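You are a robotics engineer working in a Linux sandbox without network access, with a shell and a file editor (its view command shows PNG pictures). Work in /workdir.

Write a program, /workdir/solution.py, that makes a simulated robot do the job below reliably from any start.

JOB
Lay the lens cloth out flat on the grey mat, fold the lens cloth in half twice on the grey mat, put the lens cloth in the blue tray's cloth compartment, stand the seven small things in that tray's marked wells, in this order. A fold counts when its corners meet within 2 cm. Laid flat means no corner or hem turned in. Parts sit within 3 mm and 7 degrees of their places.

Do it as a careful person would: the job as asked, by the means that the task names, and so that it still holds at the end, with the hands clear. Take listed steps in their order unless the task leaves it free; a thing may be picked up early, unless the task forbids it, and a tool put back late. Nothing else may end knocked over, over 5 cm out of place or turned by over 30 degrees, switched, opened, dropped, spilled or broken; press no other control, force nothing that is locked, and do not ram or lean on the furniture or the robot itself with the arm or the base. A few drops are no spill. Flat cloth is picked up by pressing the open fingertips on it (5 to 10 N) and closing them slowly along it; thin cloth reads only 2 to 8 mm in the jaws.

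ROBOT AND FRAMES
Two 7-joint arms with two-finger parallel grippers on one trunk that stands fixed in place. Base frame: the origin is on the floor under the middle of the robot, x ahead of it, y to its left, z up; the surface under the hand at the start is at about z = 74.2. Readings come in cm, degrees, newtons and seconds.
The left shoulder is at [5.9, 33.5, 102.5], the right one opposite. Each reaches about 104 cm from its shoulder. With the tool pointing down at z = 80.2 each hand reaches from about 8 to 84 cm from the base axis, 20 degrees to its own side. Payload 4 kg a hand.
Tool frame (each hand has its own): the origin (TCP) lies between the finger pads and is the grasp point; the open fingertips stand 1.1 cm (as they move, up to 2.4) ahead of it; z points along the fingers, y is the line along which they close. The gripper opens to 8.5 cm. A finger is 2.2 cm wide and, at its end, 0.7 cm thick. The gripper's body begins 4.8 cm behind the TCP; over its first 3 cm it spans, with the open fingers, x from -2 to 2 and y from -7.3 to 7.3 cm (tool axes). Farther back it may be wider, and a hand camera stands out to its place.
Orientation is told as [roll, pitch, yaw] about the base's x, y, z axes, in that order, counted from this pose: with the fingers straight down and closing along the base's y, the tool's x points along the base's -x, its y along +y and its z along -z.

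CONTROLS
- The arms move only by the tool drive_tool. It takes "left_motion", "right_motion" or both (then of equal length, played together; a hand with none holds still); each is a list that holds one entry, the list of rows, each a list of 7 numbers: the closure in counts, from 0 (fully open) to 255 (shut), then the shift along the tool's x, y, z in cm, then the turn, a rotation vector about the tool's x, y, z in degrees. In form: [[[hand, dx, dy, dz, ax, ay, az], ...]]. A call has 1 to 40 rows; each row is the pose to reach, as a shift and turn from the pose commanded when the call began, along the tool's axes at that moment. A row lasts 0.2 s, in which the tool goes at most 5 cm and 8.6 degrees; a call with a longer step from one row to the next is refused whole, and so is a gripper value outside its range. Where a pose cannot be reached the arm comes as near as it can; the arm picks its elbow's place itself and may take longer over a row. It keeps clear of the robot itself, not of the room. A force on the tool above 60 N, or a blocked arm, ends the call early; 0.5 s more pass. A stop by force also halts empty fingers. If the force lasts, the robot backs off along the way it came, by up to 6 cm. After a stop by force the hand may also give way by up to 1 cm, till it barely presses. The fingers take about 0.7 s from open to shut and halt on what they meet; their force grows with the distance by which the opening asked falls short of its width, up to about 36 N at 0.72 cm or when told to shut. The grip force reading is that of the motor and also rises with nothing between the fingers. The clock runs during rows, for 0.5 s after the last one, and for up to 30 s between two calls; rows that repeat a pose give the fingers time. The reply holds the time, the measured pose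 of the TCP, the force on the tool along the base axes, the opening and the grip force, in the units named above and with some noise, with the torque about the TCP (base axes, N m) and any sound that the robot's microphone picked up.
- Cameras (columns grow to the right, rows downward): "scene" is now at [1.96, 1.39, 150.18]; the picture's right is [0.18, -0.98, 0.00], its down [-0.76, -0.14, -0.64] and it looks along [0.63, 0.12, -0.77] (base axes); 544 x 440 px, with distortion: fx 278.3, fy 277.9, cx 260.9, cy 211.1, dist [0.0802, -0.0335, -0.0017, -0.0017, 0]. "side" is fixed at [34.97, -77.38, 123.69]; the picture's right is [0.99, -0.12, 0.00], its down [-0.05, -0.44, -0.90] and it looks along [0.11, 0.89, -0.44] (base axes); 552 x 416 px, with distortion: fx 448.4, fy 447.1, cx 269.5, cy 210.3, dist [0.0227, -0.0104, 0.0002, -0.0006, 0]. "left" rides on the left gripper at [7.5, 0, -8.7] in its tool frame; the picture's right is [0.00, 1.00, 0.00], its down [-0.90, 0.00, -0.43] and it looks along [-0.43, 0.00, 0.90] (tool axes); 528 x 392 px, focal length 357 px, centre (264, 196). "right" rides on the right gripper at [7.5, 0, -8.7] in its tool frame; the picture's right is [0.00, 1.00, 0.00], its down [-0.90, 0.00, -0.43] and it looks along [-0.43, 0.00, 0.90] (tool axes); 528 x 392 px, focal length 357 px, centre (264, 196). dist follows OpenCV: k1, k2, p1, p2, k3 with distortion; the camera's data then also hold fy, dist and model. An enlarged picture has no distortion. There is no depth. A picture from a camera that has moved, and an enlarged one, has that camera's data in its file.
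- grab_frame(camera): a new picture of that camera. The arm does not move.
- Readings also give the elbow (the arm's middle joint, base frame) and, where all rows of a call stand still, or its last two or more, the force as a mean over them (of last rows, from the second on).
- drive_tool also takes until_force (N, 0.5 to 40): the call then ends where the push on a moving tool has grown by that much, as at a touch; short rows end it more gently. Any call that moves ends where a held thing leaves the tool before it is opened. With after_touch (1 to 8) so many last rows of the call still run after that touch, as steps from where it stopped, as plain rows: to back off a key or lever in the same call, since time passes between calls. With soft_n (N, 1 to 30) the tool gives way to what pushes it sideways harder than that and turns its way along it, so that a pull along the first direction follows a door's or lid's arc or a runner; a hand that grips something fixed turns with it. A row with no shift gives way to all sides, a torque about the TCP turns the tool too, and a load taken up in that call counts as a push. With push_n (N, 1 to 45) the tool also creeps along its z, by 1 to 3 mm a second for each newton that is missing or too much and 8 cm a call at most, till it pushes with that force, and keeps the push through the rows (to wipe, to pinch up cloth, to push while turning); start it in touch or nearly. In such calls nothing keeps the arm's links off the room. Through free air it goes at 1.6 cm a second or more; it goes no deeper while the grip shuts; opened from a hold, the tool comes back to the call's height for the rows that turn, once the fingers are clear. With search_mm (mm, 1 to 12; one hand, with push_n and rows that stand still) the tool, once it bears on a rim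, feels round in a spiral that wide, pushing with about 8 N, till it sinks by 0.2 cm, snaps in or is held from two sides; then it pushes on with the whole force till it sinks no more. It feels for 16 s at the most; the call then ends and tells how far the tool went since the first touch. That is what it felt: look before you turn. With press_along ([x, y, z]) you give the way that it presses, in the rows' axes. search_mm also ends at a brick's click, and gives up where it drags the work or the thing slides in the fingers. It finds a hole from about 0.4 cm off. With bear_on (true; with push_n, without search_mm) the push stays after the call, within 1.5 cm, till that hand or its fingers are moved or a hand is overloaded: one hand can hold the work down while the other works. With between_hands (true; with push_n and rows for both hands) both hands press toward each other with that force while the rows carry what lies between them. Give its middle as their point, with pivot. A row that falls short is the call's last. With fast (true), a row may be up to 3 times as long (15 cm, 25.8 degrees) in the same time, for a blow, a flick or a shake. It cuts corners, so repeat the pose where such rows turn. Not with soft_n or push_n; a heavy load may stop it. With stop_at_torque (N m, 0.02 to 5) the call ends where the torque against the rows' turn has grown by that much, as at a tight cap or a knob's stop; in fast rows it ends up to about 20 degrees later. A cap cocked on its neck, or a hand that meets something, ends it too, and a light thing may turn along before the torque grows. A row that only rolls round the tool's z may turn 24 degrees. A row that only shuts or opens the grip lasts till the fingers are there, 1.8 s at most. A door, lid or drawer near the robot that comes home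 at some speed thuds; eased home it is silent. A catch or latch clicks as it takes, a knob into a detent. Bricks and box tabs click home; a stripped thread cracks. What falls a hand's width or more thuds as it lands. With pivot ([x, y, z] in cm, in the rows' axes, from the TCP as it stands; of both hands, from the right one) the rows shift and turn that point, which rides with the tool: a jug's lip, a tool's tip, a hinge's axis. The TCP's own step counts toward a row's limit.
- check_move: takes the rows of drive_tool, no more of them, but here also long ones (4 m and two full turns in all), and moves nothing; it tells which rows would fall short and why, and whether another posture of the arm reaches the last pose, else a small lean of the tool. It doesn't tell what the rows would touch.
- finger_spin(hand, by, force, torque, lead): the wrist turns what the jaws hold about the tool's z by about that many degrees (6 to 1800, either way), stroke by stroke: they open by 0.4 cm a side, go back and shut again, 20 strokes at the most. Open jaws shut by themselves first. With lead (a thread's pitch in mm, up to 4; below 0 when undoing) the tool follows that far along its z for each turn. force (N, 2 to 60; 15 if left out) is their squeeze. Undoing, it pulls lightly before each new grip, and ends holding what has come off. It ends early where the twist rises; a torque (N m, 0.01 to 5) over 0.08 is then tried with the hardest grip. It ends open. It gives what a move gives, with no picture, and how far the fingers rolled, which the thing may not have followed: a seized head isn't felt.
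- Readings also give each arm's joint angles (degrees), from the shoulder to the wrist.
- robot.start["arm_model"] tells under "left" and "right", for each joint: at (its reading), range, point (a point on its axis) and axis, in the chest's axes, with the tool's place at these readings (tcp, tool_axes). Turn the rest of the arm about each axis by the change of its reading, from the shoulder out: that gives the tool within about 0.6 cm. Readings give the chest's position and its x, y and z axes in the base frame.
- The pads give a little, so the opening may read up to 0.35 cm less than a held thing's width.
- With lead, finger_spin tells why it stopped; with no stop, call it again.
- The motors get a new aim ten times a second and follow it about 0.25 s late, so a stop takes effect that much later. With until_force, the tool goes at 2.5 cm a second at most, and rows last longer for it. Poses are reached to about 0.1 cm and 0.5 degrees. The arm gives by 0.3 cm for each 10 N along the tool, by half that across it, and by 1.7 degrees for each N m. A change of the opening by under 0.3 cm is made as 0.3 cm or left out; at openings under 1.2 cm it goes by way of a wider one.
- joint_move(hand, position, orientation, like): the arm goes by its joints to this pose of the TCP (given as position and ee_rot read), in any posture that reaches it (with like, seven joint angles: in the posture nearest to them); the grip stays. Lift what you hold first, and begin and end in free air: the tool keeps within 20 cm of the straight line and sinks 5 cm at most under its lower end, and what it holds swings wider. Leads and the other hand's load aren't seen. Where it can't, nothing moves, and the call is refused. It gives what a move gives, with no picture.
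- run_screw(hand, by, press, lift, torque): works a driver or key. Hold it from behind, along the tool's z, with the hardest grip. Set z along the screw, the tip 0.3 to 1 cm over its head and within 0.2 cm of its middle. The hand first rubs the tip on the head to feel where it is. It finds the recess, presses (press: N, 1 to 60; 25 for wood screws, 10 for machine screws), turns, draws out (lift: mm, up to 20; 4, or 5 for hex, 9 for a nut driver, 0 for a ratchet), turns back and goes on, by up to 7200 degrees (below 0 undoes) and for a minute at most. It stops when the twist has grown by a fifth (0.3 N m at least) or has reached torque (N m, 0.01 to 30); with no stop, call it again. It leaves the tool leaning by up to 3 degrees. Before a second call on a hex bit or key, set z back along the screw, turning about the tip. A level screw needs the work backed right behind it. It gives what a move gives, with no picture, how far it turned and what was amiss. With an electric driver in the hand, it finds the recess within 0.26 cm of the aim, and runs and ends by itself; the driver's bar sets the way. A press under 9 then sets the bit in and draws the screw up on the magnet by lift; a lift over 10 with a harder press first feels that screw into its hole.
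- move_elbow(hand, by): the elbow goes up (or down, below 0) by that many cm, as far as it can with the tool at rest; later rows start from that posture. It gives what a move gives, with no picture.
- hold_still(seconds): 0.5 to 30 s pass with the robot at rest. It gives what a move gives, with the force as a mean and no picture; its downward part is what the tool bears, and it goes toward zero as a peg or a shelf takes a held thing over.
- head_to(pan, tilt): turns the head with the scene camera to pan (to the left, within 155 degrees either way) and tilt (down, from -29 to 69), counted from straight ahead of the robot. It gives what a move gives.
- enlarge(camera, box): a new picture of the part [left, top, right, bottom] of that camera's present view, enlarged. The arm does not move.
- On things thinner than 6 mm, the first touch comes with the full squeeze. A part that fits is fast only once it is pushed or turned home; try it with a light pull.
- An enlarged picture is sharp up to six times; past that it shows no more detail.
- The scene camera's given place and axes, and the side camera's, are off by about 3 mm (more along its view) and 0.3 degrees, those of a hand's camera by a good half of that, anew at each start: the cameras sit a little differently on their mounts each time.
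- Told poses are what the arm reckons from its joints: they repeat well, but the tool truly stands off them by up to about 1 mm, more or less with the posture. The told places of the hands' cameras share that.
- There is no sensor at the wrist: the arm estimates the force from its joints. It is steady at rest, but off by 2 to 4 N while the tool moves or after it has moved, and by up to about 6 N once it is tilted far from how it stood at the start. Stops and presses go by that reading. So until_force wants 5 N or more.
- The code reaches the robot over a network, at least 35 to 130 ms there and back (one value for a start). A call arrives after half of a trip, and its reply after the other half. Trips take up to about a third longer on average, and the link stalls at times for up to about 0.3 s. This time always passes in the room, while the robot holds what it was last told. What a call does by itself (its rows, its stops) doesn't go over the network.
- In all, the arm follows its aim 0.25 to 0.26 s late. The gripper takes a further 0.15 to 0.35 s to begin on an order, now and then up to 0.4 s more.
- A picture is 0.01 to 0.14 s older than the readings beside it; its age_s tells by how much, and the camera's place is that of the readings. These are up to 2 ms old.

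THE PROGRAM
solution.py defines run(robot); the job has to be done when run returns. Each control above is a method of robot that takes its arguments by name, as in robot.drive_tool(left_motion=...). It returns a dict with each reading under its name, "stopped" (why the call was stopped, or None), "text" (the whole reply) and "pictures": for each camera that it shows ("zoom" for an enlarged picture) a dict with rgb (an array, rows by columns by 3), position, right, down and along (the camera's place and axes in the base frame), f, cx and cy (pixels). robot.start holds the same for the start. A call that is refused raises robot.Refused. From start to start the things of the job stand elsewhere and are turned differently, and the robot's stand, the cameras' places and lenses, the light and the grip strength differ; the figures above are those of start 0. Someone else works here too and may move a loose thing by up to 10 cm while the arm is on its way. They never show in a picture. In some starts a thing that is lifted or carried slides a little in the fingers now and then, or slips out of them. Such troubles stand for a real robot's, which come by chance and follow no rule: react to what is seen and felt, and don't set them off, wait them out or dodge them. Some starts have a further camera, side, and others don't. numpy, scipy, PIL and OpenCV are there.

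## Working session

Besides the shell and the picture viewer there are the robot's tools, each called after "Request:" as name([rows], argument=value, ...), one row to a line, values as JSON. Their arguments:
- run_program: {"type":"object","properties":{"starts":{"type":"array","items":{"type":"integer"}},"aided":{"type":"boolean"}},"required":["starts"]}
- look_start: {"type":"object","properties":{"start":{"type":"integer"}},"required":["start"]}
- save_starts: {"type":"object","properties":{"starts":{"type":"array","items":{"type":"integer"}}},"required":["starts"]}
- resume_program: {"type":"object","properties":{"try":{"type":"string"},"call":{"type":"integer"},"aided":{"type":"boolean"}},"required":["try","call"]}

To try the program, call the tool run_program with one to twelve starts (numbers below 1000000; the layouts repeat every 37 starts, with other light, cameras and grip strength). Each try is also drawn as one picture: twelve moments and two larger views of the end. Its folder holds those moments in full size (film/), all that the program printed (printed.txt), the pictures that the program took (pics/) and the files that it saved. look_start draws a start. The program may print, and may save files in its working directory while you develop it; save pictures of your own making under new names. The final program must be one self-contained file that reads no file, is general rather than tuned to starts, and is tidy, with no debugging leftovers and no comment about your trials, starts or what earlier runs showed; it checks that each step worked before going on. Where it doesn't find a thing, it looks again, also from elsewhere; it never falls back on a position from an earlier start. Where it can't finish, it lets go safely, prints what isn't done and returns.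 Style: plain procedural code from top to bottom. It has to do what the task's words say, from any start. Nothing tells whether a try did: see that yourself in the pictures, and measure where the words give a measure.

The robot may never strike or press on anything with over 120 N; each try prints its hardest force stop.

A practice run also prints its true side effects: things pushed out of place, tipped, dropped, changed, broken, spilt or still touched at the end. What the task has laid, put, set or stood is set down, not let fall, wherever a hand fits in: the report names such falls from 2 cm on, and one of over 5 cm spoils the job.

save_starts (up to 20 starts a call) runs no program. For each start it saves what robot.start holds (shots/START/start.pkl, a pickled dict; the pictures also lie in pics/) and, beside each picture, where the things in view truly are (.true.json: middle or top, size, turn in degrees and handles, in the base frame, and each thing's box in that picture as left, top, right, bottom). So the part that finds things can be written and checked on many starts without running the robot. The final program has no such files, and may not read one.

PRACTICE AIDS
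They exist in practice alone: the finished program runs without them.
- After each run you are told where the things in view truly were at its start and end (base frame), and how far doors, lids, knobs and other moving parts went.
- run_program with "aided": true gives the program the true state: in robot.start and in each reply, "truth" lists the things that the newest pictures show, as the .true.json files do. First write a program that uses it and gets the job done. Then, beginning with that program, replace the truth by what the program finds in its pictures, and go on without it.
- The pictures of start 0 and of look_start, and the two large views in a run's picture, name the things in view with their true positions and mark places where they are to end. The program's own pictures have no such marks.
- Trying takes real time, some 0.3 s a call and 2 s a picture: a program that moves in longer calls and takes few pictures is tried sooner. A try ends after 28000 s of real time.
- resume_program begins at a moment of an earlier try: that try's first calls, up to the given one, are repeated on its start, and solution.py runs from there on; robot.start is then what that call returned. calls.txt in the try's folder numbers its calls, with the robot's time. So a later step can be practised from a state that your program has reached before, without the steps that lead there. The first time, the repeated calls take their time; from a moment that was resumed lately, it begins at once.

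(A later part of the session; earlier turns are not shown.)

Request:
run_program(starts=[445,446,447,448,452,453,456,458,461,471,475,478], aided=true)

```text
start 445: the program ran to its end; ended at 1018 s after 459 calls; force stops 0; side effects: none; picture: runs/088_start445/film.png
truly, at the start (base frame, cm): lens cloth middle [61.7, 30.7, 75.9], its own corners [[56.8, 39.4, 74.1], [63.6, 32.3, 74.1], [69.9, 18.5, 74.1], [58.0, 32.7, 77.2]], 22% lying open; grey mat top [51.5, -0.5, 74.2], turned -90.0 degrees; blue tray's cloth compartment top [44.8, -32.5, 74.4], turned -90.0 degrees; air blower middle [44.8, 44.6, 79.2], turned 153.0 degrees; lens fluid bottle middle [55.9, 47.2, 78.6], turned -7.0 degrees; swab tube middle [37.8, 26.2, 78.5], turned 90.0 degrees; pen torch middle [33.8, 24.5, 78.1], turned -73.0 degrees; lens brush middle [44.9, 22.9, 78.4], turned -77.0 degrees; cover glass box middle [34.0, 55.2, 76.5], turned -167.0 degrees; cover glass box middle [47.7, 28.1, 76.5], turned 91.0 degrees; lens care tray middle [50.0, -32.5, 75.7], turned -90.0 degrees
truly, at the end (base frame, cm): lens cloth middle [58.4, 6.2, 75.5], its own corners [[62.1, 15.4, 74.6], [46.1, -3.0, 75.3], [60.4, 15.0, 74.3], [62.1, 14.4, 74.9]], 23% lying open; grey mat top [51.5, -0.5, 74.2], turned -90.0 degrees; blue tray's cloth compartment top [44.8, -32.5, 74.4], turned -90.0 degrees; air blower middle [44.8, 44.6, 79.2], turned 153.0 degrees; lens fluid bottle middle [55.9, 47.2, 78.6], turned -7.0 degrees; swab tube middle [37.8, 26.2, 78.5], turned 90.0 degrees; pen torch middle [33.8, 24.5, 78.1], turned -73.0 degrees; lens brush middle [44.9, 22.9, 78.4], turned -77.0 degrees; cover glass box middle [34.0, 55.2, 76.5], turned -167.0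 degrees; cover glass box middle [47.7, 28.1, 76.5], turned 91.0 degrees; lens care tray middle [50.0, -32.5, 75.7], turned -90.0 degrees

start 446: the program ran to its end; ended at 884 s after 410 calls; force stops 0; side effects: none; picture: runs/088_start446/film.png
truly, at the start (base frame, cm): lens cloth middle [59.5, 36.3, 76.1], its own corners [[58.2, 44.8, 74.1], [62.6, 37.1, 74.1], [66.2, 25.4, 74.1], [58.7, 39.1, 79.3]], 20% lying open; grey mat top [51.5, 4.5, 74.2], turned -90.0 degrees; blue tray's cloth compartment top [44.8, -27.5, 74.4], turned -90.0 degrees; air blower middle [39.8, 57.4, 79.2], turned 147.0 degrees; lens fluid bottle middle [46.9, 29.8, 78.6], turned -62.0 degrees; swab tube middle [44.4, 39.3, 78.5], turned -86.0 degrees; pen torch middle [33.9, 31.7, 78.1], turned -85.0 degrees; lens brush middle [41.9, 32.4, 78.4], turned -48.0 degrees; cover glass box middle [48.8, 46.9, 76.5], turned -33.0 degrees; cover glass box middle [36.2, 27.2, 76.5], turned 161.0 degrees; lens care tray middle [50.0, -27.5, 75.7], turned -90.0 degrees
truly, at the end (base frame, cm): lens cloth middle [59.0, 12.8, 75.1], its own corners [[61.5, 21.0, 75.6], [57.4, 19.3, 74.3], [49.9, 18.2, 74.6], [64.1, 20.2, 75.9]], 23% lying open; grey mat top [51.5, 4.5, 74.2], turned -90.0 degrees; blue tray's cloth compartment top [44.8, -27.5, 74.4], turned -90.0 degrees; air blower middle [39.8, 57.4, 79.2], turned 147.0 degrees; lens fluid bottle middle [46.9, 29.8, 78.6], turned -62.0 degrees; swab tube middle [44.4, 39.3, 78.5], turned -86.0 degrees; pen torch middle [33.9, 31.7, 78.1], turned -85.0 degrees; lens brush middle [41.9, 32.4, 78.4], turned -48.0 degrees; cover glass box middle [48.8, 46.9, 76.5], turned -33.0 degrees; cover glass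 box middle [36.2, 27.2, 76.5], turned 161.0 degrees; lens care tray middle [50.0, -27.5, 75.7], turned -90.0 degrees

start 447: the program ran to its end; ended at 913 s after 405 calls; force stops 0; side effects: none; picture: runs/088_start447/film.png
truly, at the start (base frame, cm): lens cloth middle [67.0, 28.2, 75.9], its own corners [[61.4, 36.9, 74.1], [68.5, 30.5, 74.1], [72.9, 15.4, 74.1], [63.7, 25.0, 76.2]], 20% lying open; grey mat top [51.5, -5.5, 74.2], turned -90.0 degrees; blue tray's cloth compartment top [44.8, -37.5, 74.4], turned -90.0 degrees; air blower middle [49.9, 32.1, 79.2], turned -85.0 degrees; lens fluid bottle middle [42.6, 28.0, 78.6], turned -23.0 degrees; swab tube middle [37.2, 18.7, 78.5], turned -102.0 degrees; pen torch middle [35.2, 23.1, 78.1], turned -118.0 degrees; lens brush middle [44.2, 23.0, 78.4], turned -74.0 degrees; cover glass box middle [48.1, 17.1, 76.5], turned -14.0 degrees; cover glass box middle [37.0, 38.6, 76.5], turned 97.0 degrees
truly, at the end (base frame, cm): lens cloth middle [34.5, -6.8, 74.8], its own corners [[35.7, -19.8, 74.5], [37.0, -15.3, 74.3], [32.0, 8.0, 74.2], [32.4, 4.7, 74.3]], 34% lying open; grey mat top [51.5, -5.5, 74.2], turned -90.0 degrees; blue tray's cloth compartment top [44.8, -37.5, 74.4], turned -90.0 degrees; air blower middle [49.9, 32.1, 79.2], turned -85.0 degrees; lens fluid bottle middle [42.6, 28.0, 78.6], turned -23.0 degrees; swab tube middle [37.2, 18.7, 78.5], turned -102.0 degrees; pen torch middle [35.2, 23.1, 78.1], turned -118.0 degrees; lens brush middle [44.2, 23.0, 78.4], turned -74.0 degrees; cover glass box middle [48.1, 17.1, 76.5], turned -14.0 degrees; cover glass box middle [37.0, 38.6, 76.5], turned 97.0 degrees; lens care tray middle [50.0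, -37.5, 75.7], turned -90.0 degrees

start 448: the program ran to its end; ended at 975 s after 437 calls; force stops 0; side effects: none; picture: runs/088_start448/film.png
truly, at the start (base frame, cm): lens cloth middle [58.7, 30.2, 76.1], its own corners [[59.6, 39.4, 74.1], [61.4, 31.6, 74.4], [57.6, 16.1, 74.1], [54.1, 29.5, 74.1]], 19% lying open; grey mat top [46.5, -5.5, 74.2], turned -90.0 degrees; blue tray's cloth compartment top [39.8, -37.5, 74.4], turned -90.0 degrees; air blower middle [42.2, 33.8, 79.2], turned -4.0 degrees; lens fluid bottle middle [33.9, 42.0, 78.6], turned -33.0 degrees; swab tube middle [44.9, 18.6, 78.5], turned -117.0 degrees; pen torch middle [28.0, 18.2, 78.1], turned -78.0 degrees; lens brush middle [32.3, 17.8, 78.4], turned -106.0 degrees; cover glass box middle [33.9, 35.5, 76.5], turned -69.0 degrees; cover glass box middle [34.9, 25.2, 76.5], turned 63.0 degrees; lens care tray middle [45.0, -37.5, 75.7], turned -90.0 degrees
truly, at the end (base frame, cm): lens cloth middle [41.2, -1.0, 74.6], its own corners [[54.2, -14.5, 74.7], [28.1, -15.0, 75.6], [31.8, 12.5, 74.3], [54.3, 13.1, 75.1]], 87% lying open; grey mat top [46.5, -5.5, 74.2], turned -90.0 degrees; blue tray's cloth compartment top [39.8, -37.5, 74.4], turned -90.0 degrees; air blower middle [42.2, 33.8, 79.2], turned -4.0 degrees; lens fluid bottle middle [33.9, 42.0, 78.6], turned -33.0 degrees; swab tube middle [44.9, 18.6, 78.5], turned -117.0 degrees; pen torch middle [28.0, 18.2, 78.1], turned -78.0 degrees; lens brush middle [32.3, 17.8, 78.4], turned -106.0 degrees; cover glass box middle [33.9, 35.5, 76.5], turned -69.0 degrees; cover glass box middle [34.9, 25.2, 76.5], turned 63.0 degrees; lens care tray middle [45.0, -37.5, 75.7],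 turned -90.0 degrees

start 452: the program ran to its end; ended at 985 s after 474 calls; force stops 0; side effects: none; picture: runs/088_start452/film.png
truly, at the start (base frame, cm): lens cloth middle [63.8, 38.0, 75.7], its own corners [[58.8, 47.6, 74.1], [65.6, 41.7, 74.1], [70.0, 25.2, 74.4], [72.3, 36.7, 74.1]], 23% lying open; grey mat top [51.5, 9.5, 74.2], turned -90.0 degrees; blue tray's cloth compartment top [44.8, -22.5, 74.4], turned -90.0 degrees; air blower middle [45.0, 41.5, 79.2], turned -116.0 degrees; lens fluid bottle middle [37.8, 50.3, 78.6], turned 168.0 degrees; swab tube middle [37.3, 64.9, 78.5], turned -61.0 degrees; pen torch middle [38.1, 39.6, 78.1], turned -69.0 degrees; lens brush middle [40.0, 31.8, 78.4], turned -74.0 degrees; cover glass box middle [46.4, 33.5, 76.5], turned 26.0 degrees; cover glass box middle [32.2, 45.1, 76.5], turned 56.0 degrees; lens care tray middle [50.0, -22.5, 75.7], turned -90.0 degrees
truly, at the end (base frame, cm): lens cloth middle [39.5, 9.7, 75.1], its own corners [[33.2, -3.2, 74.3], [31.1, -1.4, 74.3], [32.5, 27.0, 74.2], [52.4, 13.3, 75.8]], 48% lying open; grey mat top [51.5, 9.5, 74.2], turned -90.0 degrees; blue tray's cloth compartment top [43.9, -25.0, 74.4], turned -84.0 degrees; air blower middle [45.0, 41.5, 79.2], turned -116.0 degrees; lens fluid bottle middle [37.8, 50.3, 78.6], turned 168.0 degrees; swab tube middle [37.3, 64.9, 78.5], turned -61.0 degrees; pen torch middle [38.1, 39.6, 78.1], turned -69.0 degrees; lens brush middle [40.0, 31.8, 78.4], turned -74.0 degrees; cover glass box middle [46.4, 33.5, 76.5], turned 26.0 degrees; cover glass box middle [32.2, 45.1, 76.5], turned 56.0 degrees; lens care tray middle [49.1, -24.5, 75.7], turned -84.0 degrees

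start 453: the program ran to its end; ended at 922 s after 424 calls; force stops 0; side effects: none; picture: runs/088_start453/film.png
truly, at the start (base frame, cm): lens cloth middle [68.7, 18.6, 75.6], its own corners [[68.4, 25.8, 74.1], [70.8, 19.6, 74.1], [71.9, 5.1, 74.1], [64.8, 16.4, 74.8]], 20% lying open; grey mat top [61.5, -15.5, 74.2], turned -90.0 degrees; blue tray's cloth compartment top [54.8, -47.5, 74.4], turned -90.0 degrees; air blower middle [66.2, 33.9, 79.2], turned -101.0 degrees; lens fluid bottle middle [51.5, 14.0, 78.6], turned -3.0 degrees; swab tube middle [57.7, 8.5, 78.5], turned 165.0 degrees; pen torch middle [44.6, 13.5, 78.1], turned -115.0 degrees; lens brush middle [51.8, 7.1, 78.4], turned -67.0 degrees; cover glass box middle [52.9, 31.0, 76.5], turned -164.0 degrees; cover glass box middle [49.9, 22.9, 76.5], turned 85.0 degrees; lens care tray middle [60.0, -47.5, 75.7], turned -90.0 degrees
truly, at the end (base frame, cm): lens cloth middle [60.4, -18.9, 75.0], its own corners [[53.5, -21.7, 75.0], [65.2, -3.4, 74.3], [45.1, -15.5, 74.7], [63.0, -29.0, 75.1]], 48% lying open; grey mat top [61.5, -15.5, 74.2], turned -90.0 degrees; blue tray's cloth compartment top [54.8, -47.5, 74.4], turned -90.0 degrees; air blower middle [66.2, 33.9, 79.2], turned -101.0 degrees; lens fluid bottle middle [51.5, 14.0, 78.6], turned -3.0 degrees; swab tube middle [57.7, 8.5, 78.5], turned 165.0 degrees; pen torch middle [44.6, 13.5, 78.1], turned -115.0 degrees; lens brush middle [51.8, 7.1, 78.4], turned -67.0 degrees; cover glass box middle [52.9, 31.0, 76.5], turned -164.0 degrees; cover glass box middle [49.9, 22.9, 76.5], turned 85.0 degrees; lens care tray middle [60.0, -47.5, 75.7], turned -90.0 degrees

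start 456: the program ran to its end; ended at 917 s after 417 calls; force stops 0; side effects: none; picture: runs/088_start456/film.png
truly, at the start (base frame, cm): lens cloth middle [59.4, 25.7, 75.7], its own corners [[57.9, 33.6, 74.1], [63.1, 25.4, 75.6], [65.4, 13.1, 74.3], [52.7, 23.6, 74.1]], 24% lying open; grey mat top [51.5, -5.5, 74.2], turned -90.0 degrees; blue tray's cloth compartment top [44.8, -37.5, 74.4], turned -90.0 degrees; air blower middle [55.3, 43.8, 79.2], turned 93.0 degrees; lens fluid bottle middle [36.0, 33.9, 78.6], turned 97.0 degrees; swab tube middle [48.9, 22.1, 78.5], turned -1.0 degrees; pen torch middle [42.8, 24.3, 78.1], turned -104.0 degrees; lens brush middle [42.5, 17.3, 78.4], turned -89.0 degrees; cover glass box middle [42.4, 38.8, 76.5], turned -125.0 degrees; cover glass box middle [35.6, 22.8, 76.5], turned 38.0 degrees; lens care tray middle [50.0, -37.5, 75.7], turned -90.0 degrees
truly, at the end (base frame, cm): lens cloth middle [36.7, -4.3, 75.4], its own corners [[32.4, 7.4, 74.2], [34.9, -17.2, 74.5], [31.7, 3.9, 75.2], [31.9, 4.7, 75.1]], 29% lying open; grey mat top [51.5, -5.5, 74.2], turned -90.0 degrees; blue tray's cloth compartment top [44.8, -37.5, 74.4], turned -90.0 degrees; air blower middle [55.3, 43.8, 79.2], turned 93.0 degrees; lens fluid bottle middle [36.0, 33.9, 78.6], turned 97.0 degrees; swab tube middle [48.9, 22.1, 78.5], turned -1.0 degrees; pen torch middle [42.8, 24.3, 78.1], turned -104.0 degrees; lens brush middle [42.5, 17.3, 78.4], turned -89.0 degrees; cover glass box middle [42.4, 38.8, 76.5], turned -125.0 degrees; cover glass box middle [35.6, 22.8, 76.5], turned 38.0 degrees; lens care tray middle [50.0, -37.5, 75.7], turned -90.0 degrees

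start 458: the program ran to its end; ended at 920 s after 418 calls; force stops 0; side effects: none; picture: runs/088_start458/film.png
truly, at the start (base frame, cm): lens cloth middle [58.3, 24.3, 76.0], its own corners [[58.4, 31.6, 74.1], [59.7, 23.4, 74.2], [58.2, 11.1, 74.1], [53.9, 23.4, 75.5]], 19% lying open; grey mat top [46.5, -10.5, 74.2], turned -90.0 degrees; blue tray's cloth compartment top [39.8, -42.5, 74.4], turned -90.0 degrees; air blower middle [43.3, 22.5, 79.2], turned -104.0 degrees; lens fluid bottle middle [43.7, 13.1, 78.6], turned 36.0 degrees; swab tube middle [28.9, 25.9, 78.5], turned 34.0 degrees; pen torch middle [32.6, 13.2, 78.1], turned -50.0 degrees; lens brush middle [37.4, 14.8, 78.4], turned -92.0 degrees; cover glass box middle [31.4, 41.8, 76.5], turned -167.0 degrees; cover glass box middle [34.1, 30.4, 76.5], turned 76.0 degrees; lens care tray middle [45.0, -42.5, 75.7], turned -90.0 degrees
truly, at the end (base frame, cm): lens cloth middle [48.4, -13.0, 75.0], its own corners [[39.9, -6.9, 76.0], [56.1, 3.5, 74.9], [35.8, -14.4, 74.3], [48.1, -26.9, 77.8]], 45% lying open; grey mat top [46.5, -10.5, 74.2], turned -90.0 degrees; blue tray's cloth compartment top [39.8, -42.5, 74.4], turned -90.0 degrees; air blower middle [43.3, 22.5, 79.2], turned -104.0 degrees; lens fluid bottle middle [43.7, 13.1, 78.6], turned 36.0 degrees; swab tube middle [28.9, 25.9, 78.5], turned 34.0 degrees; pen torch middle [32.6, 13.2, 78.1], turned -50.0 degrees; lens brush middle [37.4, 14.8, 78.4], turned -92.0 degrees; cover glass box middle [31.4, 41.8, 76.5], turned -167.0 degrees; cover glass box middle [34.1, 30.4, 76.5], turned 76.0 degrees; lens care tray middle [45.0, -42.5, 75.7], turned -90.0 degrees

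start 461: the program ran to its end; ended at 898 s after 380 calls; force stops 0; side effects: none; picture: runs/088_start461/film.png
truly, at the start (base frame, cm): lens cloth middle [52.5, 32.1, 76.2], its own corners [[48.0, 39.3, 74.1], [52.5, 32.2, 74.1], [61.1, 21.1, 74.3], [47.6, 27.8, 74.1]], 21% lying open; grey mat top [41.5, 4.5, 74.2], turned -90.0 degrees; blue tray's cloth compartment top [34.8, -27.5, 74.4], turned -90.0 degrees; air blower middle [30.4, 43.9, 79.2], turned 24.0 degrees; lens fluid bottle middle [36.1, 31.9, 78.6], turned 145.0 degrees; swab tube middle [24.5, 24.7, 78.5], turned 94.0 degrees; pen torch middle [25.5, 29.1, 78.1], turned -85.0 degrees; lens brush middle [36.3, 26.7, 78.4], turned -115.0 degrees; cover glass box middle [24.9, 55.5, 76.5], turned -109.0 degrees; cover glass box middle [29.8, 36.9, 76.5], turned -20.0 degrees; lens care tray middle [40.0, -27.5, 75.7], turned -90.0 degrees
truly, at the end (base frame, cm): lens cloth middle [42.1, 4.6, 74.4], its own corners [[27.0, 19.3, 74.3], [27.9, -10.0, 74.3], [56.3, -10.1, 75.5], [56.8, 19.2, 74.3]], 98% lying open; grey mat top [41.5, 4.5, 74.2], turned -90.0 degrees; blue tray's cloth compartment top [34.8, -27.5, 74.4], turned -90.0 degrees; air blower middle [30.4, 43.9, 79.2], turned 24.0 degrees; lens fluid bottle middle [36.1, 31.9, 78.6], turned 145.0 degrees; swab tube middle [24.5, 24.7, 78.5], turned 94.0 degrees; pen torch middle [25.5, 29.1, 78.1], turned -85.0 degrees; lens brush middle [36.3, 26.7, 78.4], turned -115.0 degrees; cover glass box middle [24.9, 55.5, 76.5], turned -109.0 degrees; cover glass box middle [29.8, 36.9, 76.5], turned -20.0 degrees; lens care tray middle [40.0, -27.5, 75.7], turned -90.0 degrees

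start 471: the program ran to its end; ended at 936 s after 432 calls; force stops 0; side effects: none; picture: runs/088_start471/film.png
truly, at the start (base frame, cm): lens cloth middle [64.8, 20.8, 76.1], its own corners [[60.7, 30.7, 74.1], [64.8, 21.4, 74.0], [73.8, 11.3, 74.1], [58.7, 16.5, 74.1]], 22% lying open; grey mat top [51.5, -5.5, 74.2], turned -90.0 degrees; blue tray's cloth compartment top [44.8, -37.5, 74.4], turned -90.0 degrees; air blower middle [56.9, 44.4, 79.2], turned 161.0 degrees; lens fluid bottle middle [38.1, 30.9, 78.6], turned 35.0 degrees; swab tube middle [45.8, 18.6, 78.5], turned 61.0 degrees; pen torch middle [37.7, 21.9, 78.1], turned -108.0 degrees; lens brush middle [41.4, 17.1, 78.4], turned -83.0 degrees; cover glass box middle [42.4, 24.3, 76.5], turned -92.0 degrees; cover glass box middle [40.8, 45.9, 76.5], turned 142.0 degrees; lens care tray middle [50.0, -37.5, 75.7], turned -90.0 degrees
truly, at the end (base frame, cm): lens cloth middle [49.5, -5.0, 74.4], its own corners [[35.0, -19.6, 74.3], [64.4, -19.2, 74.4], [64.5, 9.4, 74.3], [34.9, 9.4, 74.3]], 97% lying open; grey mat top [51.5, -5.5, 74.2], turned -90.0 degrees; blue tray's cloth compartment top [44.8, -37.5, 74.4], turned -90.0 degrees; air blower middle [56.9, 44.4, 79.2], turned 161.0 degrees; lens fluid bottle middle [38.1, 30.9, 78.6], turned 35.0 degrees; swab tube middle [45.8, 18.6, 78.5], turned 61.0 degrees; pen torch middle [37.7, 21.9, 78.1], turned -108.0 degrees; lens brush middle [41.4, 17.1, 78.4], turned -83.0 degrees; cover glass box middle [42.4, 24.3, 76.5], turned -92.0 degrees; cover glass box middle [40.8, 45.9, 76.5], turned 142.0 degrees; lens care tray middle [50.0, -37.5, 75.7], turned -90.0 degrees

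start 475: the program ran to its end; ended at 837 s after 371 calls; force stops 0; side effects: none; picture: runs/088_start475/film.png
truly, at the start (base frame, cm): lens cloth middle [48.3, 29.6, 75.8], its own corners [[47.8, 40.2, 74.1], [50.2, 30.6, 74.0], [54.2, 17.3, 74.1], [47.0, 33.7, 78.3]], 21% lying open; grey mat top [41.5, -5.5, 74.2], turned -90.0 degrees; blue tray's cloth compartment top [34.8, -37.5, 74.4], turned -90.0 degrees; air blower middle [34.3, 36.3, 79.2], turned -93.0 degrees; lens fluid bottle middle [36.5, 18.1, 78.6], turned 144.0 degrees; swab tube middle [29.0, 34.7, 78.5], turned -178.0 degrees; pen torch middle [24.3, 21.3, 78.1], turned -97.0 degrees; lens brush middle [29.9, 19.4, 78.4], turned -106.0 degrees; cover glass box middle [26.1, 27.4, 76.5], turned -41.0 degrees; cover glass box middle [39.5, 30.2, 76.5], turned -79.0 degrees; lens care tray middle [40.0, -37.5, 75.7], turned -90.0 degrees
truly, at the end (base frame, cm): lens cloth middle [35.1, -4.7, 74.7], its own corners [[22.5, -12.9, 74.8], [24.9, 3.7, 74.3], [48.7, 9.3, 75.4], [48.3, -18.1, 74.3]], 76% lying open; grey mat top [41.5, -5.5, 74.2], turned -90.0 degrees; blue tray's cloth compartment top [34.8, -37.5, 74.4], turned -90.0 degrees; air blower middle [34.3, 36.3, 79.2], turned -93.0 degrees; lens fluid bottle middle [36.5, 18.1, 78.6], turned 144.0 degrees; swab tube middle [29.0, 34.7, 78.5], turned -178.0 degrees; pen torch middle [24.3, 21.3, 78.1], turned -97.0 degrees; lens brush middle [29.9, 19.4, 78.4], turned -106.0 degrees; cover glass box middle [26.1, 27.4, 76.5], turned -41.0 degrees; cover glass box middle [39.5, 30.2, 76.5], turned -79.0 degrees; lens care tray middle [40.0, -37.5, 75.7], turned -90.0 degrees

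start 478: the program ran to its end; ended at 933 s after 408 calls; force stops 0; side effects: none; picture: runs/088_start478/film.png
truly, at the start (base frame, cm): lens cloth middle [58.1, 27.5, 75.7], its own corners [[52.4, 35.5, 74.1], [60.2, 30.0, 74.0], [65.6, 15.2, 74.3], [54.4, 29.3, 77.5]], 20% lying open; grey mat top [51.5, -0.5, 74.2], turned -90.0 degrees; blue tray's cloth compartment top [44.8, -32.5, 74.4], turned -90.0 degrees; air blower middle [43.7, 32.8, 79.2], turned 134.0 degrees; lens fluid bottle middle [36.1, 29.6, 78.6], turned 63.0 degrees; swab tube middle [48.1, 22.1, 78.5], turned -127.0 degrees; pen torch middle [37.5, 22.7, 78.1], turned -97.0 degrees; lens brush middle [42.1, 22.4, 78.4], turned -55.0 degrees; cover glass box middle [55.6, 52.7, 76.5], turned -173.0 degrees; cover glass box middle [40.4, 48.9, 76.5], turned 150.0 degrees; lens care tray middle [50.0, -32.5, 75.7], turned -90.0 degrees
truly, at the end (base frame, cm): lens cloth middle [46.7, -0.5, 74.4], its own corners [[62.2, -14.5, 74.4], [59.4, 14.0, 74.3], [34.7, 13.3, 74.3], [32.6, -14.2, 74.3]], 93% lying open; grey mat top [51.5, -0.5, 74.2], turned -90.0 degrees; blue tray's cloth compartment top [44.8, -32.5, 74.4], turned -90.0 degrees; air blower middle [43.7, 32.8, 79.2], turned 134.0 degrees; lens fluid bottle middle [36.1, 29.6, 78.6], turned 63.0 degrees; swab tube middle [48.1, 22.1, 78.5], turned -127.0 degrees; pen torch middle [37.5, 22.7, 78.1], turned -97.0 degrees; lens brush middle [42.1, 22.4, 78.4], turned -55.0 degrees; cover glass box middle [55.6, 52.7, 76.5], turned -173.0 degrees; cover glass box middle [40.4, 48.9, 76.5], turned 150.0 degrees; lens care tray middle [50.0, -32.5, 75.7], turned -90.0 degrees
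```

```bash
cd /workdir; for d in runs/088_*; do echo "== $d"; grep -E "OPENING|FOLD1|SQUARED|FOLD2|TRAY|ALIGNED|shut|Traceback|Error|FLAT|flat|late" $d/printed.txt | cut -c1-200; done
```

```text
== runs/088_start445
== runs/088_start446
== runs/088_start447
== runs/088_start448
== runs/088_start452
== runs/088_start453
== runs/088_start456
== runs/088_start458
== runs/088_start461
== runs/088_start471
== runs/088_start475
== runs/088_start478
```

```bash
cd /workdir; cat dev/fold.py
```

```text
# ---------------------------------------------------------------- the cloth: folding it

SINGLE_OPENING = 4.9
DOUBLE_OPENING = 6.6
SCOOP_OPENING = 6.8


def outline_beyond(cloth, spot, out):
    """The outline's outermost point on the line through spot along out."""
    aside = abs((cloth["outline"] - spot) @ left_of(out))
    return spot + ((cloth["outline"][aside < aside.min() + 1.1] - spot) @ out).max() * out


def edge_of(cloth, side):
    """The middle of one side of the outline (a sign along the bench's x or y), and the way out of it."""
    frame = frame_round(cloth)
    out = unit(side_middle(frame, vec(side)) - side_middle(frame, -vec(side)))
    flanks = [outline_beyond(cloth, side_middle(frame, vec(side)) - 4 * out, sign * left_of(out)) for sign in (1, -1)]
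    return outline_beyond(cloth, np.mean(flanks, axis=0), out), out


def has_size(cloth, deep, wide):
    """Whether the cloth fills a rectangle of about that size along the bench's x and y."""
    if cloth is None:
        return False
    more = frame_size(cloth) - (deep, wide)
    return -1.6 < more.min() and more.max() < 2.4 and cloth["share"] * CLOTH_SIDE ** 2 > 0.88 * deep * wide


PATH = ((19, 89.5, 0.2), (13, 85.5, 0.5), (7, 81.5, 0.8), (3, 80, 1), (0, 79.3, 1))
STRETCH = 1.0


def lay_doubled(ends, way, leans, tilt):
    """Lays the cloth that hangs doubled from both hands down along way, the fold last, and lets it go."""
    def stop(h, back, z, share):
        p = vec(ends[h] - back * way, z)
        return dict(p=p, step=2.2, lean=leans[h] - share * tilt * way, yaw=easy_yaw(h, p, attitude(h)[0]))

    move({h: [stop(h, 20, 92, 0)] for h in HANDS}, rest=3)
    move({h: [stop(h, *point) for point in PATH] for h in HANDS})
    move({h: [dict(opening=3.0)] for h in HANDS}, rest=3)
    move({h: [dict(p=pos(h) + vec(3 * way, 1), step=1.5), dict(p=pos(h) + vec(4 * way, 12))] for h in HANDS})


def fold_once(cloth):
    """Lifts the cloth by the middles of its side hems and lays it down doubled, with its hems toward the robot."""
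    edges = {h: edge_of(cloth, (0, SIDE[h])) for h in HANDS}
    spots = {h: edge - 1.5 * out for h, (edge, out) in edges.items()}
    across = unit(spots["left"] - spots["right"])
    plans = {h: plan_pinch(h, spots[h], heading(across) + 90, spots[OTHER[h]]) for h in HANDS}
    if len(pinch(plans, SINGLE_OPENING)) < 2:
        return let_go(HANDS)
    move({h: [dict(p=vec(spots[h], 92), lean=(0, 0), step=2)] for h in HANDS})
    move({h: [dict(p=pos(h) + vec(STRETCH * SIDE[h] * across, 0), step=0.4)] for h in HANDS}, until_force=5)
    if len(holding(HANDS)) < 2:
        return let_go(HANDS)
    half = norm(pos("left") - pos("right")) / 2 - 0.2
    x, y = np.clip(51 - S["mat"][0], -2.0, 12), np.clip(-S["mat"][1] / 4, -1.0, 2.5)
    lay_doubled({h: on_bench(x, y + SIDE[h] * half) for h in HANDS}, toward(S["yaw"]), {h: vec(0, 0) for h in HANDS}, 25)


def edge_marks(light, inside, slope):
    """From 0 to 1: how plainly the edge of a layer shows, running slantwise to the side of slope."""
    def rate(blur, order):
        return ndimage.gaussian_filter(light, blur, order=(order, 0))

    plainness = 0
    for raw, degrees in itertools.product((rate(1.2, 2), rate(1.2, 1) - rate(4, 1)), range(20, 71, 10)):
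        end = np.round(12 * toward(slope * degrees)).astype(int)
        line = cv2.line(np.zeros((25, 25)), (12 - end).tolist(), (12 + end).tolist(), 1)
        along = cv2.filter2D(raw, -1, line)
        plainness = np.maximum(plainness, along / (np.median(abs(along[inside])) + 1e-9))
    return np.clip(plainness / 6 - 0.9, 0, 1)


def read_corner(pic, corner, inward):
    """The top layer's corner, where the two innermost edges meet, and the tips of the outline; None if unseen."""
    depth, across = np.meshgrid(np.arange(-4, 7, 0.04), np.arange(-6, 6, 0.04), indexing="ij")
    grid = corner + depth[..., None] * vec(inward, 0) + across[..., None] * vec(left_of(inward), 0)
    pink = sample(pic, pinkness(pic), grid, np.nan)
    cloth, unseen = ndimage.binary_fill_holes(largest(pink > 0.5)), np.isnan(pink)
    if cloth.sum() < 5000:
        return None
    light = np.log(sample(pic, pic["tone"].sum(-1), grid) + 0.02)
    light = light[tuple(ndimage.distance_transform_edt(unseen, return_distances=False, return_indices=True))]
    border, totals = cloth & ~ndimage.binary_erosion(cloth | unseen, iterations=3, border_value=1), []
    for slope in (-1, 1):
        marks = np.maximum(edge_marks(light, ndimage.binary_erosion(cloth, iterations=5), slope) * cloth, border)
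        deeper = ndimage.maximum_filter1d(np.roll(marks, -7, 0) * (depth < 6.5), 100, axis=0, origin=-50, mode="constant")
        total = (marks - 0.8 * deeper - (~cloth & ~unseen))[:, ::2][:, ::-slope]
        for k in range(1, total.shape[1]):
            total[:, k] += 0.96 * ndimage.maximum_filter1d(np.roll(total[:, k - 1], -1), 4, origin=-2, mode="constant")
        totals.append(total[:, ::-slope])
    score = np.minimum(*totals) + 0.3 * sum(totals)
    top = grid[:, ::2][np.unravel_index(score.argmax(), score.shape)][:2] - 0.15 * inward
    rim, tips = ndimage.binary_dilation(unseen, iterations=4), []
    for coarseness in (3, 9):
        bends = cv2.approxPolyDP(contour_of(cloth), coarseness, True)[:, 0]
        for a, b, c in zip(np.roll(bends, 1, 0), bends, np.roll(bends, -1, 0)):
            if wrap(heading(b - a) - heading(c - b)) > 50 and unit(unit(b - a) + unit(b - c))[1] < -0.6 and not rim[b[1], b[0]]:
                tips += [grid[b[1], b[0], :2]] * all(norm(grid[b[1], b[0], :2] - tip) > 0.5 for tip in tips)
    for k in signal.find_peaks(-np.where(cloth, depth, 9).min(0), prominence=0.15)[0]:
        row = cloth[:, k].argmax()
        tips += [grid[row, k, :2]] * (not rim[row, k] and all(norm(grid[row, k, :2] - tip) > 0.8 for tip in tips))
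    return top, tips or [grid[cloth][depth[cloth].argmin(), :2]]


def look_down(hand, eye, way):
    """A picture from the hand's camera as it stands over eye and looks down and along way."""
    yaw = easy_yaw(hand, eye, wrist_yaw(hand, eye + 7.5 * way, heading(way)))
    p = vec(eye + 7.5 * toward(yaw), 88)
    rise(hand, 88)
    go(hand, dict(p=p, yaw=easy_yaw(hand, p, yaw), lean=(0, 0), opening=FULL_OPENING), rest=2)
    return photo(hand)


def see_corner(hand, corner, inward):
    """Looks into a corner of the folded cloth from outside."""
    pic = look_down(hand, corner[:2] - 12 * inward, inward)
    return read_corner(zoom(hand, pic, level_grid(corner[:2] + 2.5 * inward, 4.5, corner[2], 9)), corner, inward)


def outermost(cloth, way):
    return cloth["outline"][np.argmax(cloth["outline"] @ way)]


def square_up(cloth):
    """Strokes the upper half's corners onto the lower one's; tells whether both pairs meet."""
    todo, gaps, stroked = list(HANDS), {}, {h: [9.0] for h in HANDS}
    while todo:
        hand = todo.pop(0)
        inward = toward(S["yaw"] - 45 * SIDE[hand])
        seen = see_corner(hand, vec(outermost(cloth, -inward), MAT_TOP + 0.25), inward)
        if not seen:
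            return False
        top, lower = seen[0], max(seen[1], key=lambda tip: norm(tip - seen[0]))
        gaps[hand] = norm(lower - top)
        if 0.5 + 0.25 * len(stroked[hand]) < gaps[hand] < stroked[hand][-1] - 0.2:
            stroke(hand, top + 3 * inward, min(gaps[hand], 2.5) * unit(lower - top), MAT_TOP + 0.02)
            stroked[hand].append(gaps[hand] if len(stroked[hand]) < 3 else 0)
            todo = [hand, OTHER[hand]]
    return max(gaps.values()) < 1.5


def edge_plan(hand, spot, inward, pitch):
    """The pose that sets the outer corners of both fingertips on spot, leaning inward by as much of pitch as is in reach."""
    def plan(degrees):
        a = math.radians(degrees)
        p = vec(spot + (1.05 * math.cos(a) - tip_ahead(DOUBLE_OPENING) * math.sin(a)) * inward, press_height(DOUBLE_OPENING, degrees))
        return dict(p=p, xy=p[:2], yaw=wrist_yaw(hand, p, heading(inward)), lean=degrees * inward, pitch=degrees)

    return min(map(plan, range(-4, 31)), key=lambda q: abs(q["pitch"] - pitch) + 9 * abs(overreach(hand, q["p"], q["lean"])))


def stand_over(hand, plan, height):
    go(hand, dict(p=plan["p"] + height * UP, yaw=plan["yaw"], lean=plan["lean"], step=2), rest=1)


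def darkest_line(dark):
    """Per column, the row of the smooth line that gathers most of dark; and how far it stands out from other lines."""
    ahead, behind = dark.copy(), dark.copy()
    for k in range(1, dark.shape[1]):
        ahead[:, k] += ndimage.maximum_filter1d(ahead[:, k - 1], 7)
        behind[:, -1 - k] += ndimage.maximum_filter1d(behind[:, -k], 7)
    through = ahead + behind - dark
    return through.argmax(0), (through.max() / dark.shape[1]) / (1.5 * np.median(abs(dark)))


def see_hems(hand, hem, inward):
    """Looks into the doubled cloth's open side; gives, for both fingertips, the outline's place and the upper hem's depth."""
    along, depth = np.arange(-6, 6, 0.05) + 0.025, np.arange(-2.5, 2.5, 0.03)
    line = np.c_[hem + along[:, None] * left_of(inward), np.full(len(along), MAT_TOP + 0.15)]
    pic = zoom(hand, photo(hand), [line[[0, -1]] + vec(d * inward, 0) for d in (-2, 4)])
    outline = depth[np.argmax(sample(pic, pinkness(pic), line + depth[:, None, None] * vec(inward, 0)) > 0.5, axis=0)]
    line += ndimage.gaussian_filter1d(outline, 5, mode="nearest")[:, None] * vec(inward, 0)
    light = np.log(sample(pic, pic["tone"].sum(-1), line + (depth[:, None, None] + 2.65) * vec(inward, 0)) + 0.02)
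    dark = ndimage.gaussian_filter1d(light.reshape(len(depth), -1, 10).mean(-1), 1.3, axis=0, order=2, mode="nearest")
    rows, strength = darkest_line(dark[4:110])
    tips = np.searchsorted(along, vec(-1, 1) * (DOUBLE_OPENING / 2 + 0.3))
    return line[tips, :2], (depth[rows[tips // 10] + 4] + 2.65) * (strength > 2.2)


def bare_lower_hem(hand, hem, inward):
    """Rakes the upper hem's middle back till the lower one shows by a strip; gives the pose to pinch both, or None."""
    for _ in range(6):
        stand_over(hand, edge_plan(hand, hem + 1.5 * inward, inward, 22), 5)
        ends, margins = see_hems(hand, hem, inward)
        hem, inward = ends.mean(0), left_of(unit(ends[0] - ends[1]))
        pitch = max(edge_plan(hand, hem, inward, 22)["pitch"], 10)
        bare = 0.32 / math.tan(math.radians(pitch))
        if margins.min() > bare + 0.15 and margins.mean() < bare + 1.0:
            upper = ends + margins[:, None] * inward
            return edge_plan(hand, upper.mean(0) - bare * inward, left_of(unit(upper[0] - upper[1])), pitch)
        shift = bare + 0.65 - margins.min() if margins.min() <= bare + 0.15 else bare + 0.3 - margins.mean()
        rake = edge_plan(hand, hem + (margins.max() + 1.0) * inward, inward, 0)
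        stand_over(hand, rake, 1.2)
        slide(hand, rake["p"] - 0.1 * UP, shift * inward, 0.5)
    return None


def press_and_shut(plans):
    move({h: [dict(p=plan["p"] + 1.5 * UP, yaw=plan["yaw"], lean=plan["lean"], step=2), dict(p=plan["p"] + 0.15 * UP, step=1)]
          for h, plan in plans.items()}, rest=1)
    play({h: [(pos(h), axes(h), g) for g in (DOUBLE_OPENING,) * 4 + (0,)] for h in plans}, push_n=8)
    move({h: [dict(p=pos(h) + 0.3 * UP, step=1)] for h in plans})


def strain(plans):
    """How awkward it is for the hands to lift the doubled cloth by these pinches and to lay it down."""
    cost = 0.0
    for (hand, plan), (y, z) in itertools.product(plans.items(), ((0, 0), (15, 15), (-5, 0))):
        p = plan["p"] + vec(y * toward(S["yaw"] + 90), z)
        cost += abs(overreach(hand, p, plan["lean"])) + max(abs(swing(hand, p, plan["yaw"])) - WRIST_SWING, 0) / 3
    return cost - sum(plan["pitch"] for plan in plans.values()) + 3 * max(19 - arms_apart(plans), 0)


def fold_again(cloth):
    """Lifts the doubled cloth by the middles of its hems and of its fold and lays it down in four, toward the tray."""
    (hem, _), (crease, inward) = edge_of(cloth, (-1, 0)), edge_of(cloth, (1, 0))
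    crease = crease - 0.6 * inward
    options = {h: {h: edge_plan(h, hem, inward, 22), OTHER[h]: edge_plan(OTHER[h], crease, -inward, 18)} for h in HANDS}
    near = min(HANDS[::-1], key=lambda h: round(strain(options[h])))
    far, plans = OTHER[near], options[near]
    hover({near: plans[near]}, DOUBLE_OPENING)
    plans[near] = bare_lower_hem(near, hem, inward)
    if plans[near] is None:
        return
    plans[far]["p"][2] += 0.1
    hover({far: plans[far]}, DOUBLE_OPENING)
    press_and_shut(plans)
    spots, leans = {h: pos(h)[:2] for h in HANDS}, {h: plans[h]["lean"] for h in HANDS}
    move({h: [dict(p=vec(spots[h], 81), lean=leans[h], step=1.2)] for h in HANDS}, rest=1)
    if len(holding(HANDS)) < 2:
        return let_go(HANDS)
    turn, middle = wrap(S["yaw"] - heading(spots[far] - spots[near])), (spots[far] + spots[near]) / 2
    spin, way = turned(turn)[:2, :2], toward(S["yaw"] - 90)
    spots, leans = {h: middle + spin @ (spots[h] - middle) for h in HANDS}, {h: spin @ leans[h] for h in HANDS}
    move({h: [dict(p=vec(spots[h], 92), yaw=attitude(h)[0] + turn, lean=leans[h], step=2)] for h in HANDS})
    lay_doubled({h: spots[h] + (6 - (middle - S["mat"]) @ way) * way for h in HANDS}, way, leans, 15)


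def align_corners(cloth, floor, tolerance):
    """Strokes the four corners together where the folds say that they belong; tells whether they meet."""
    ahead, left = toward(S["yaw"]), toward(S["yaw"] + 90)
    hand, inward = "right", unit(ahead - left)
    pic = look_down(hand, cloth["middle"] + 13 * inward, -inward)
    cloth = cloth_in(pic, level_grid(cloth["middle"], 14, floor + 0.3, CELL))
    if cloth is None or not 0.17 < cloth["share"] < 0.32:
        return False
    corner, goal = outermost(cloth, -inward), None
    crease, fold = outline_beyond(cloth, corner - 2.5 * left, ahead), outline_beyond(cloth, corner + 3 * ahead, -left)
    for strokes in range(4):
        seen = see_corner(hand, vec(corner, floor + 0.35), inward)
        if not seen:
            return False
        top, tips = seen
        if goal is None:
            goal = np.mean(tips, axis=0)
            goal = goal + max((crease - goal) @ ahead - 14.9, 0) * ahead - max((goal - fold) @ left - 14.8, 0) * left
        spread = max(norm(a - b) for a, b in itertools.combinations([top, goal, *tips], 2))
        report("goal", goal, spread)
        if spread < 1.1 or not 0.7 < norm(goal - top) < 5 or strokes == 3:
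            break
        stroke(hand, top + 2.5 * inward, min(norm(goal - top) + 0.2, 3) * unit(goal - top), floor + 0.16)
    return spread < tolerance


def scoop(hand, edge, inward):
    """Pins the folded cloth with one finger while the other sweeps its last fold up against it: all layers are held."""
    opening = SCOOP_OPENING
    xy = edge + (opening / 2 - 0.7) * inward
    yaw = min((wrist_yaw(hand, xy, heading(inward) + quarter) for quarter in (90, -90)), key=lambda y: abs(swing(hand, xy, y)))
    hover({hand: dict(xy=xy, yaw=yaw, lean=4 * inward)}, opening)
    go(hand, dict(p=vec(xy, MAT_TOP + 0.4 + tip_ahead(opening)), step=1))
    gaps = vec([opening] * 3, np.linspace(opening, 1.5, 11), [1.5] * 3)
    play({hand: [(pos(hand) + vec((opening - g) / 2 * inward, 0), axes(hand), g * (k < 14)) for k, g in enumerate(gaps)]},
         push_n=8)


def carry_to_tray(cloth):
    """Takes the folded cloth by its last fold, trails it over the tray's wall and lays it in the compartment."""
    hand, (edge, out), way = "right", edge_of(cloth, (0, -1)), toward(S["tray"][2] - 90)
    scoop(hand, edge - 2.2 * left_of(out), -out)
    yaw = attitude(hand)[0] + wrap(heading(way) - heading(out))
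    go(hand, dict(p=vec(pos(hand)[:2] + 2 * out, 80), lean=-10 * out, step=1.5), rest=1)
    if not holding([hand]):
        return let_go([hand])
    goal = in_tray(*COMPARTMENT) - 1.4 * left_of(way)
    path = ((-15, 83, 10), (-7, 83, 10), (-1, 81, 10), (3.8, 78.8, 15))
    go(hand, *[dict(p=vec(goal + s * way, z), yaw=yaw, lean=-lean * way, step=1.5) for s, z, lean in path], turn=5)
    go(hand, dict(opening=4), rest=3)
    go(hand, dict(p=pos(hand) - 4 * axes(hand)[:, 2], step=1.5), dict(p=pos(hand) + 10 * UP))
```

```bash
cd /workdir; ls runs/088_start445; wc runs/088_*/printed.txt; cat runs/088_start445/printed.txt | head -80
```

```text
P01.pkl
P02.pkl
P03.pkl
P04.pkl
P05.pkl
P06.pkl
P07.pkl
P08.pkl
P09.pkl
P10.pkl
P11.pkl
P12.pkl
P13.pkl
P14.pkl
P15.pkl
P16.pkl
P17.pkl
P18.pkl
P19.pkl
T01.pkl
V02.pkl
c01.pkl
c02.pkl
c03.pkl
c04.pkl
c05.pkl
c06.pkl
c07.pkl
c08.pkl
c09.pkl
c10.pkl
c11.pkl
c12.pkl
c13.pkl
c14.pkl
c15.pkl
c16.pkl
c17.pkl
c18.pkl
c19.pkl
c20.pkl
c21.pkl
c22.pkl
c23.pkl
c24.pkl
c25.pkl
c26.pkl
c27.pkl
c28.pkl
c29.pkl
calls.txt
film
film.png
log.txt
pics
printed.txt
s01.png
s02.png
s03.png
s04.png
s05.png
s06.png
s07.png
s08.png
s09.png
s10.png
s11.png
s12.png
s13.png
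s14.png
s15.png
s16.png
s17.png
s18.png
s19.png
solution.py
v01.png
v02.png
v03.png
v04.png
v05.png
v06.png
v07.png
v08.png
v09.png
v10.png
v11.png
v12.png
v13.png
v14.png
v15.png
v16.png
v17.png
v18.png
v19.png
v20.png
v21.png
v22.png
v23.png
v24.png
v25.png
v26.png
v27.png
v28.png
v29.png
0 0 0 runs/088_start445/printed.txt
0 0 0 runs/088_start446/printed.txt
0 0 0 runs/088_start447/printed.txt
0 0 0 runs/088_start448/printed.txt
0 0 0 runs/088_start452/printed.txt
0 0 0 runs/088_start453/printed.txt
0 0 0 runs/088_start456/printed.txt
0 0 0 runs/088_start458/printed.txt
0 0 0 runs/088_start461/printed.txt
0 0 0 runs/088_start471/printed.txt
0 0 0 runs/088_start475/printed.txt
0 0 0 runs/088_start478/printed.txt
0 0 0 total
```

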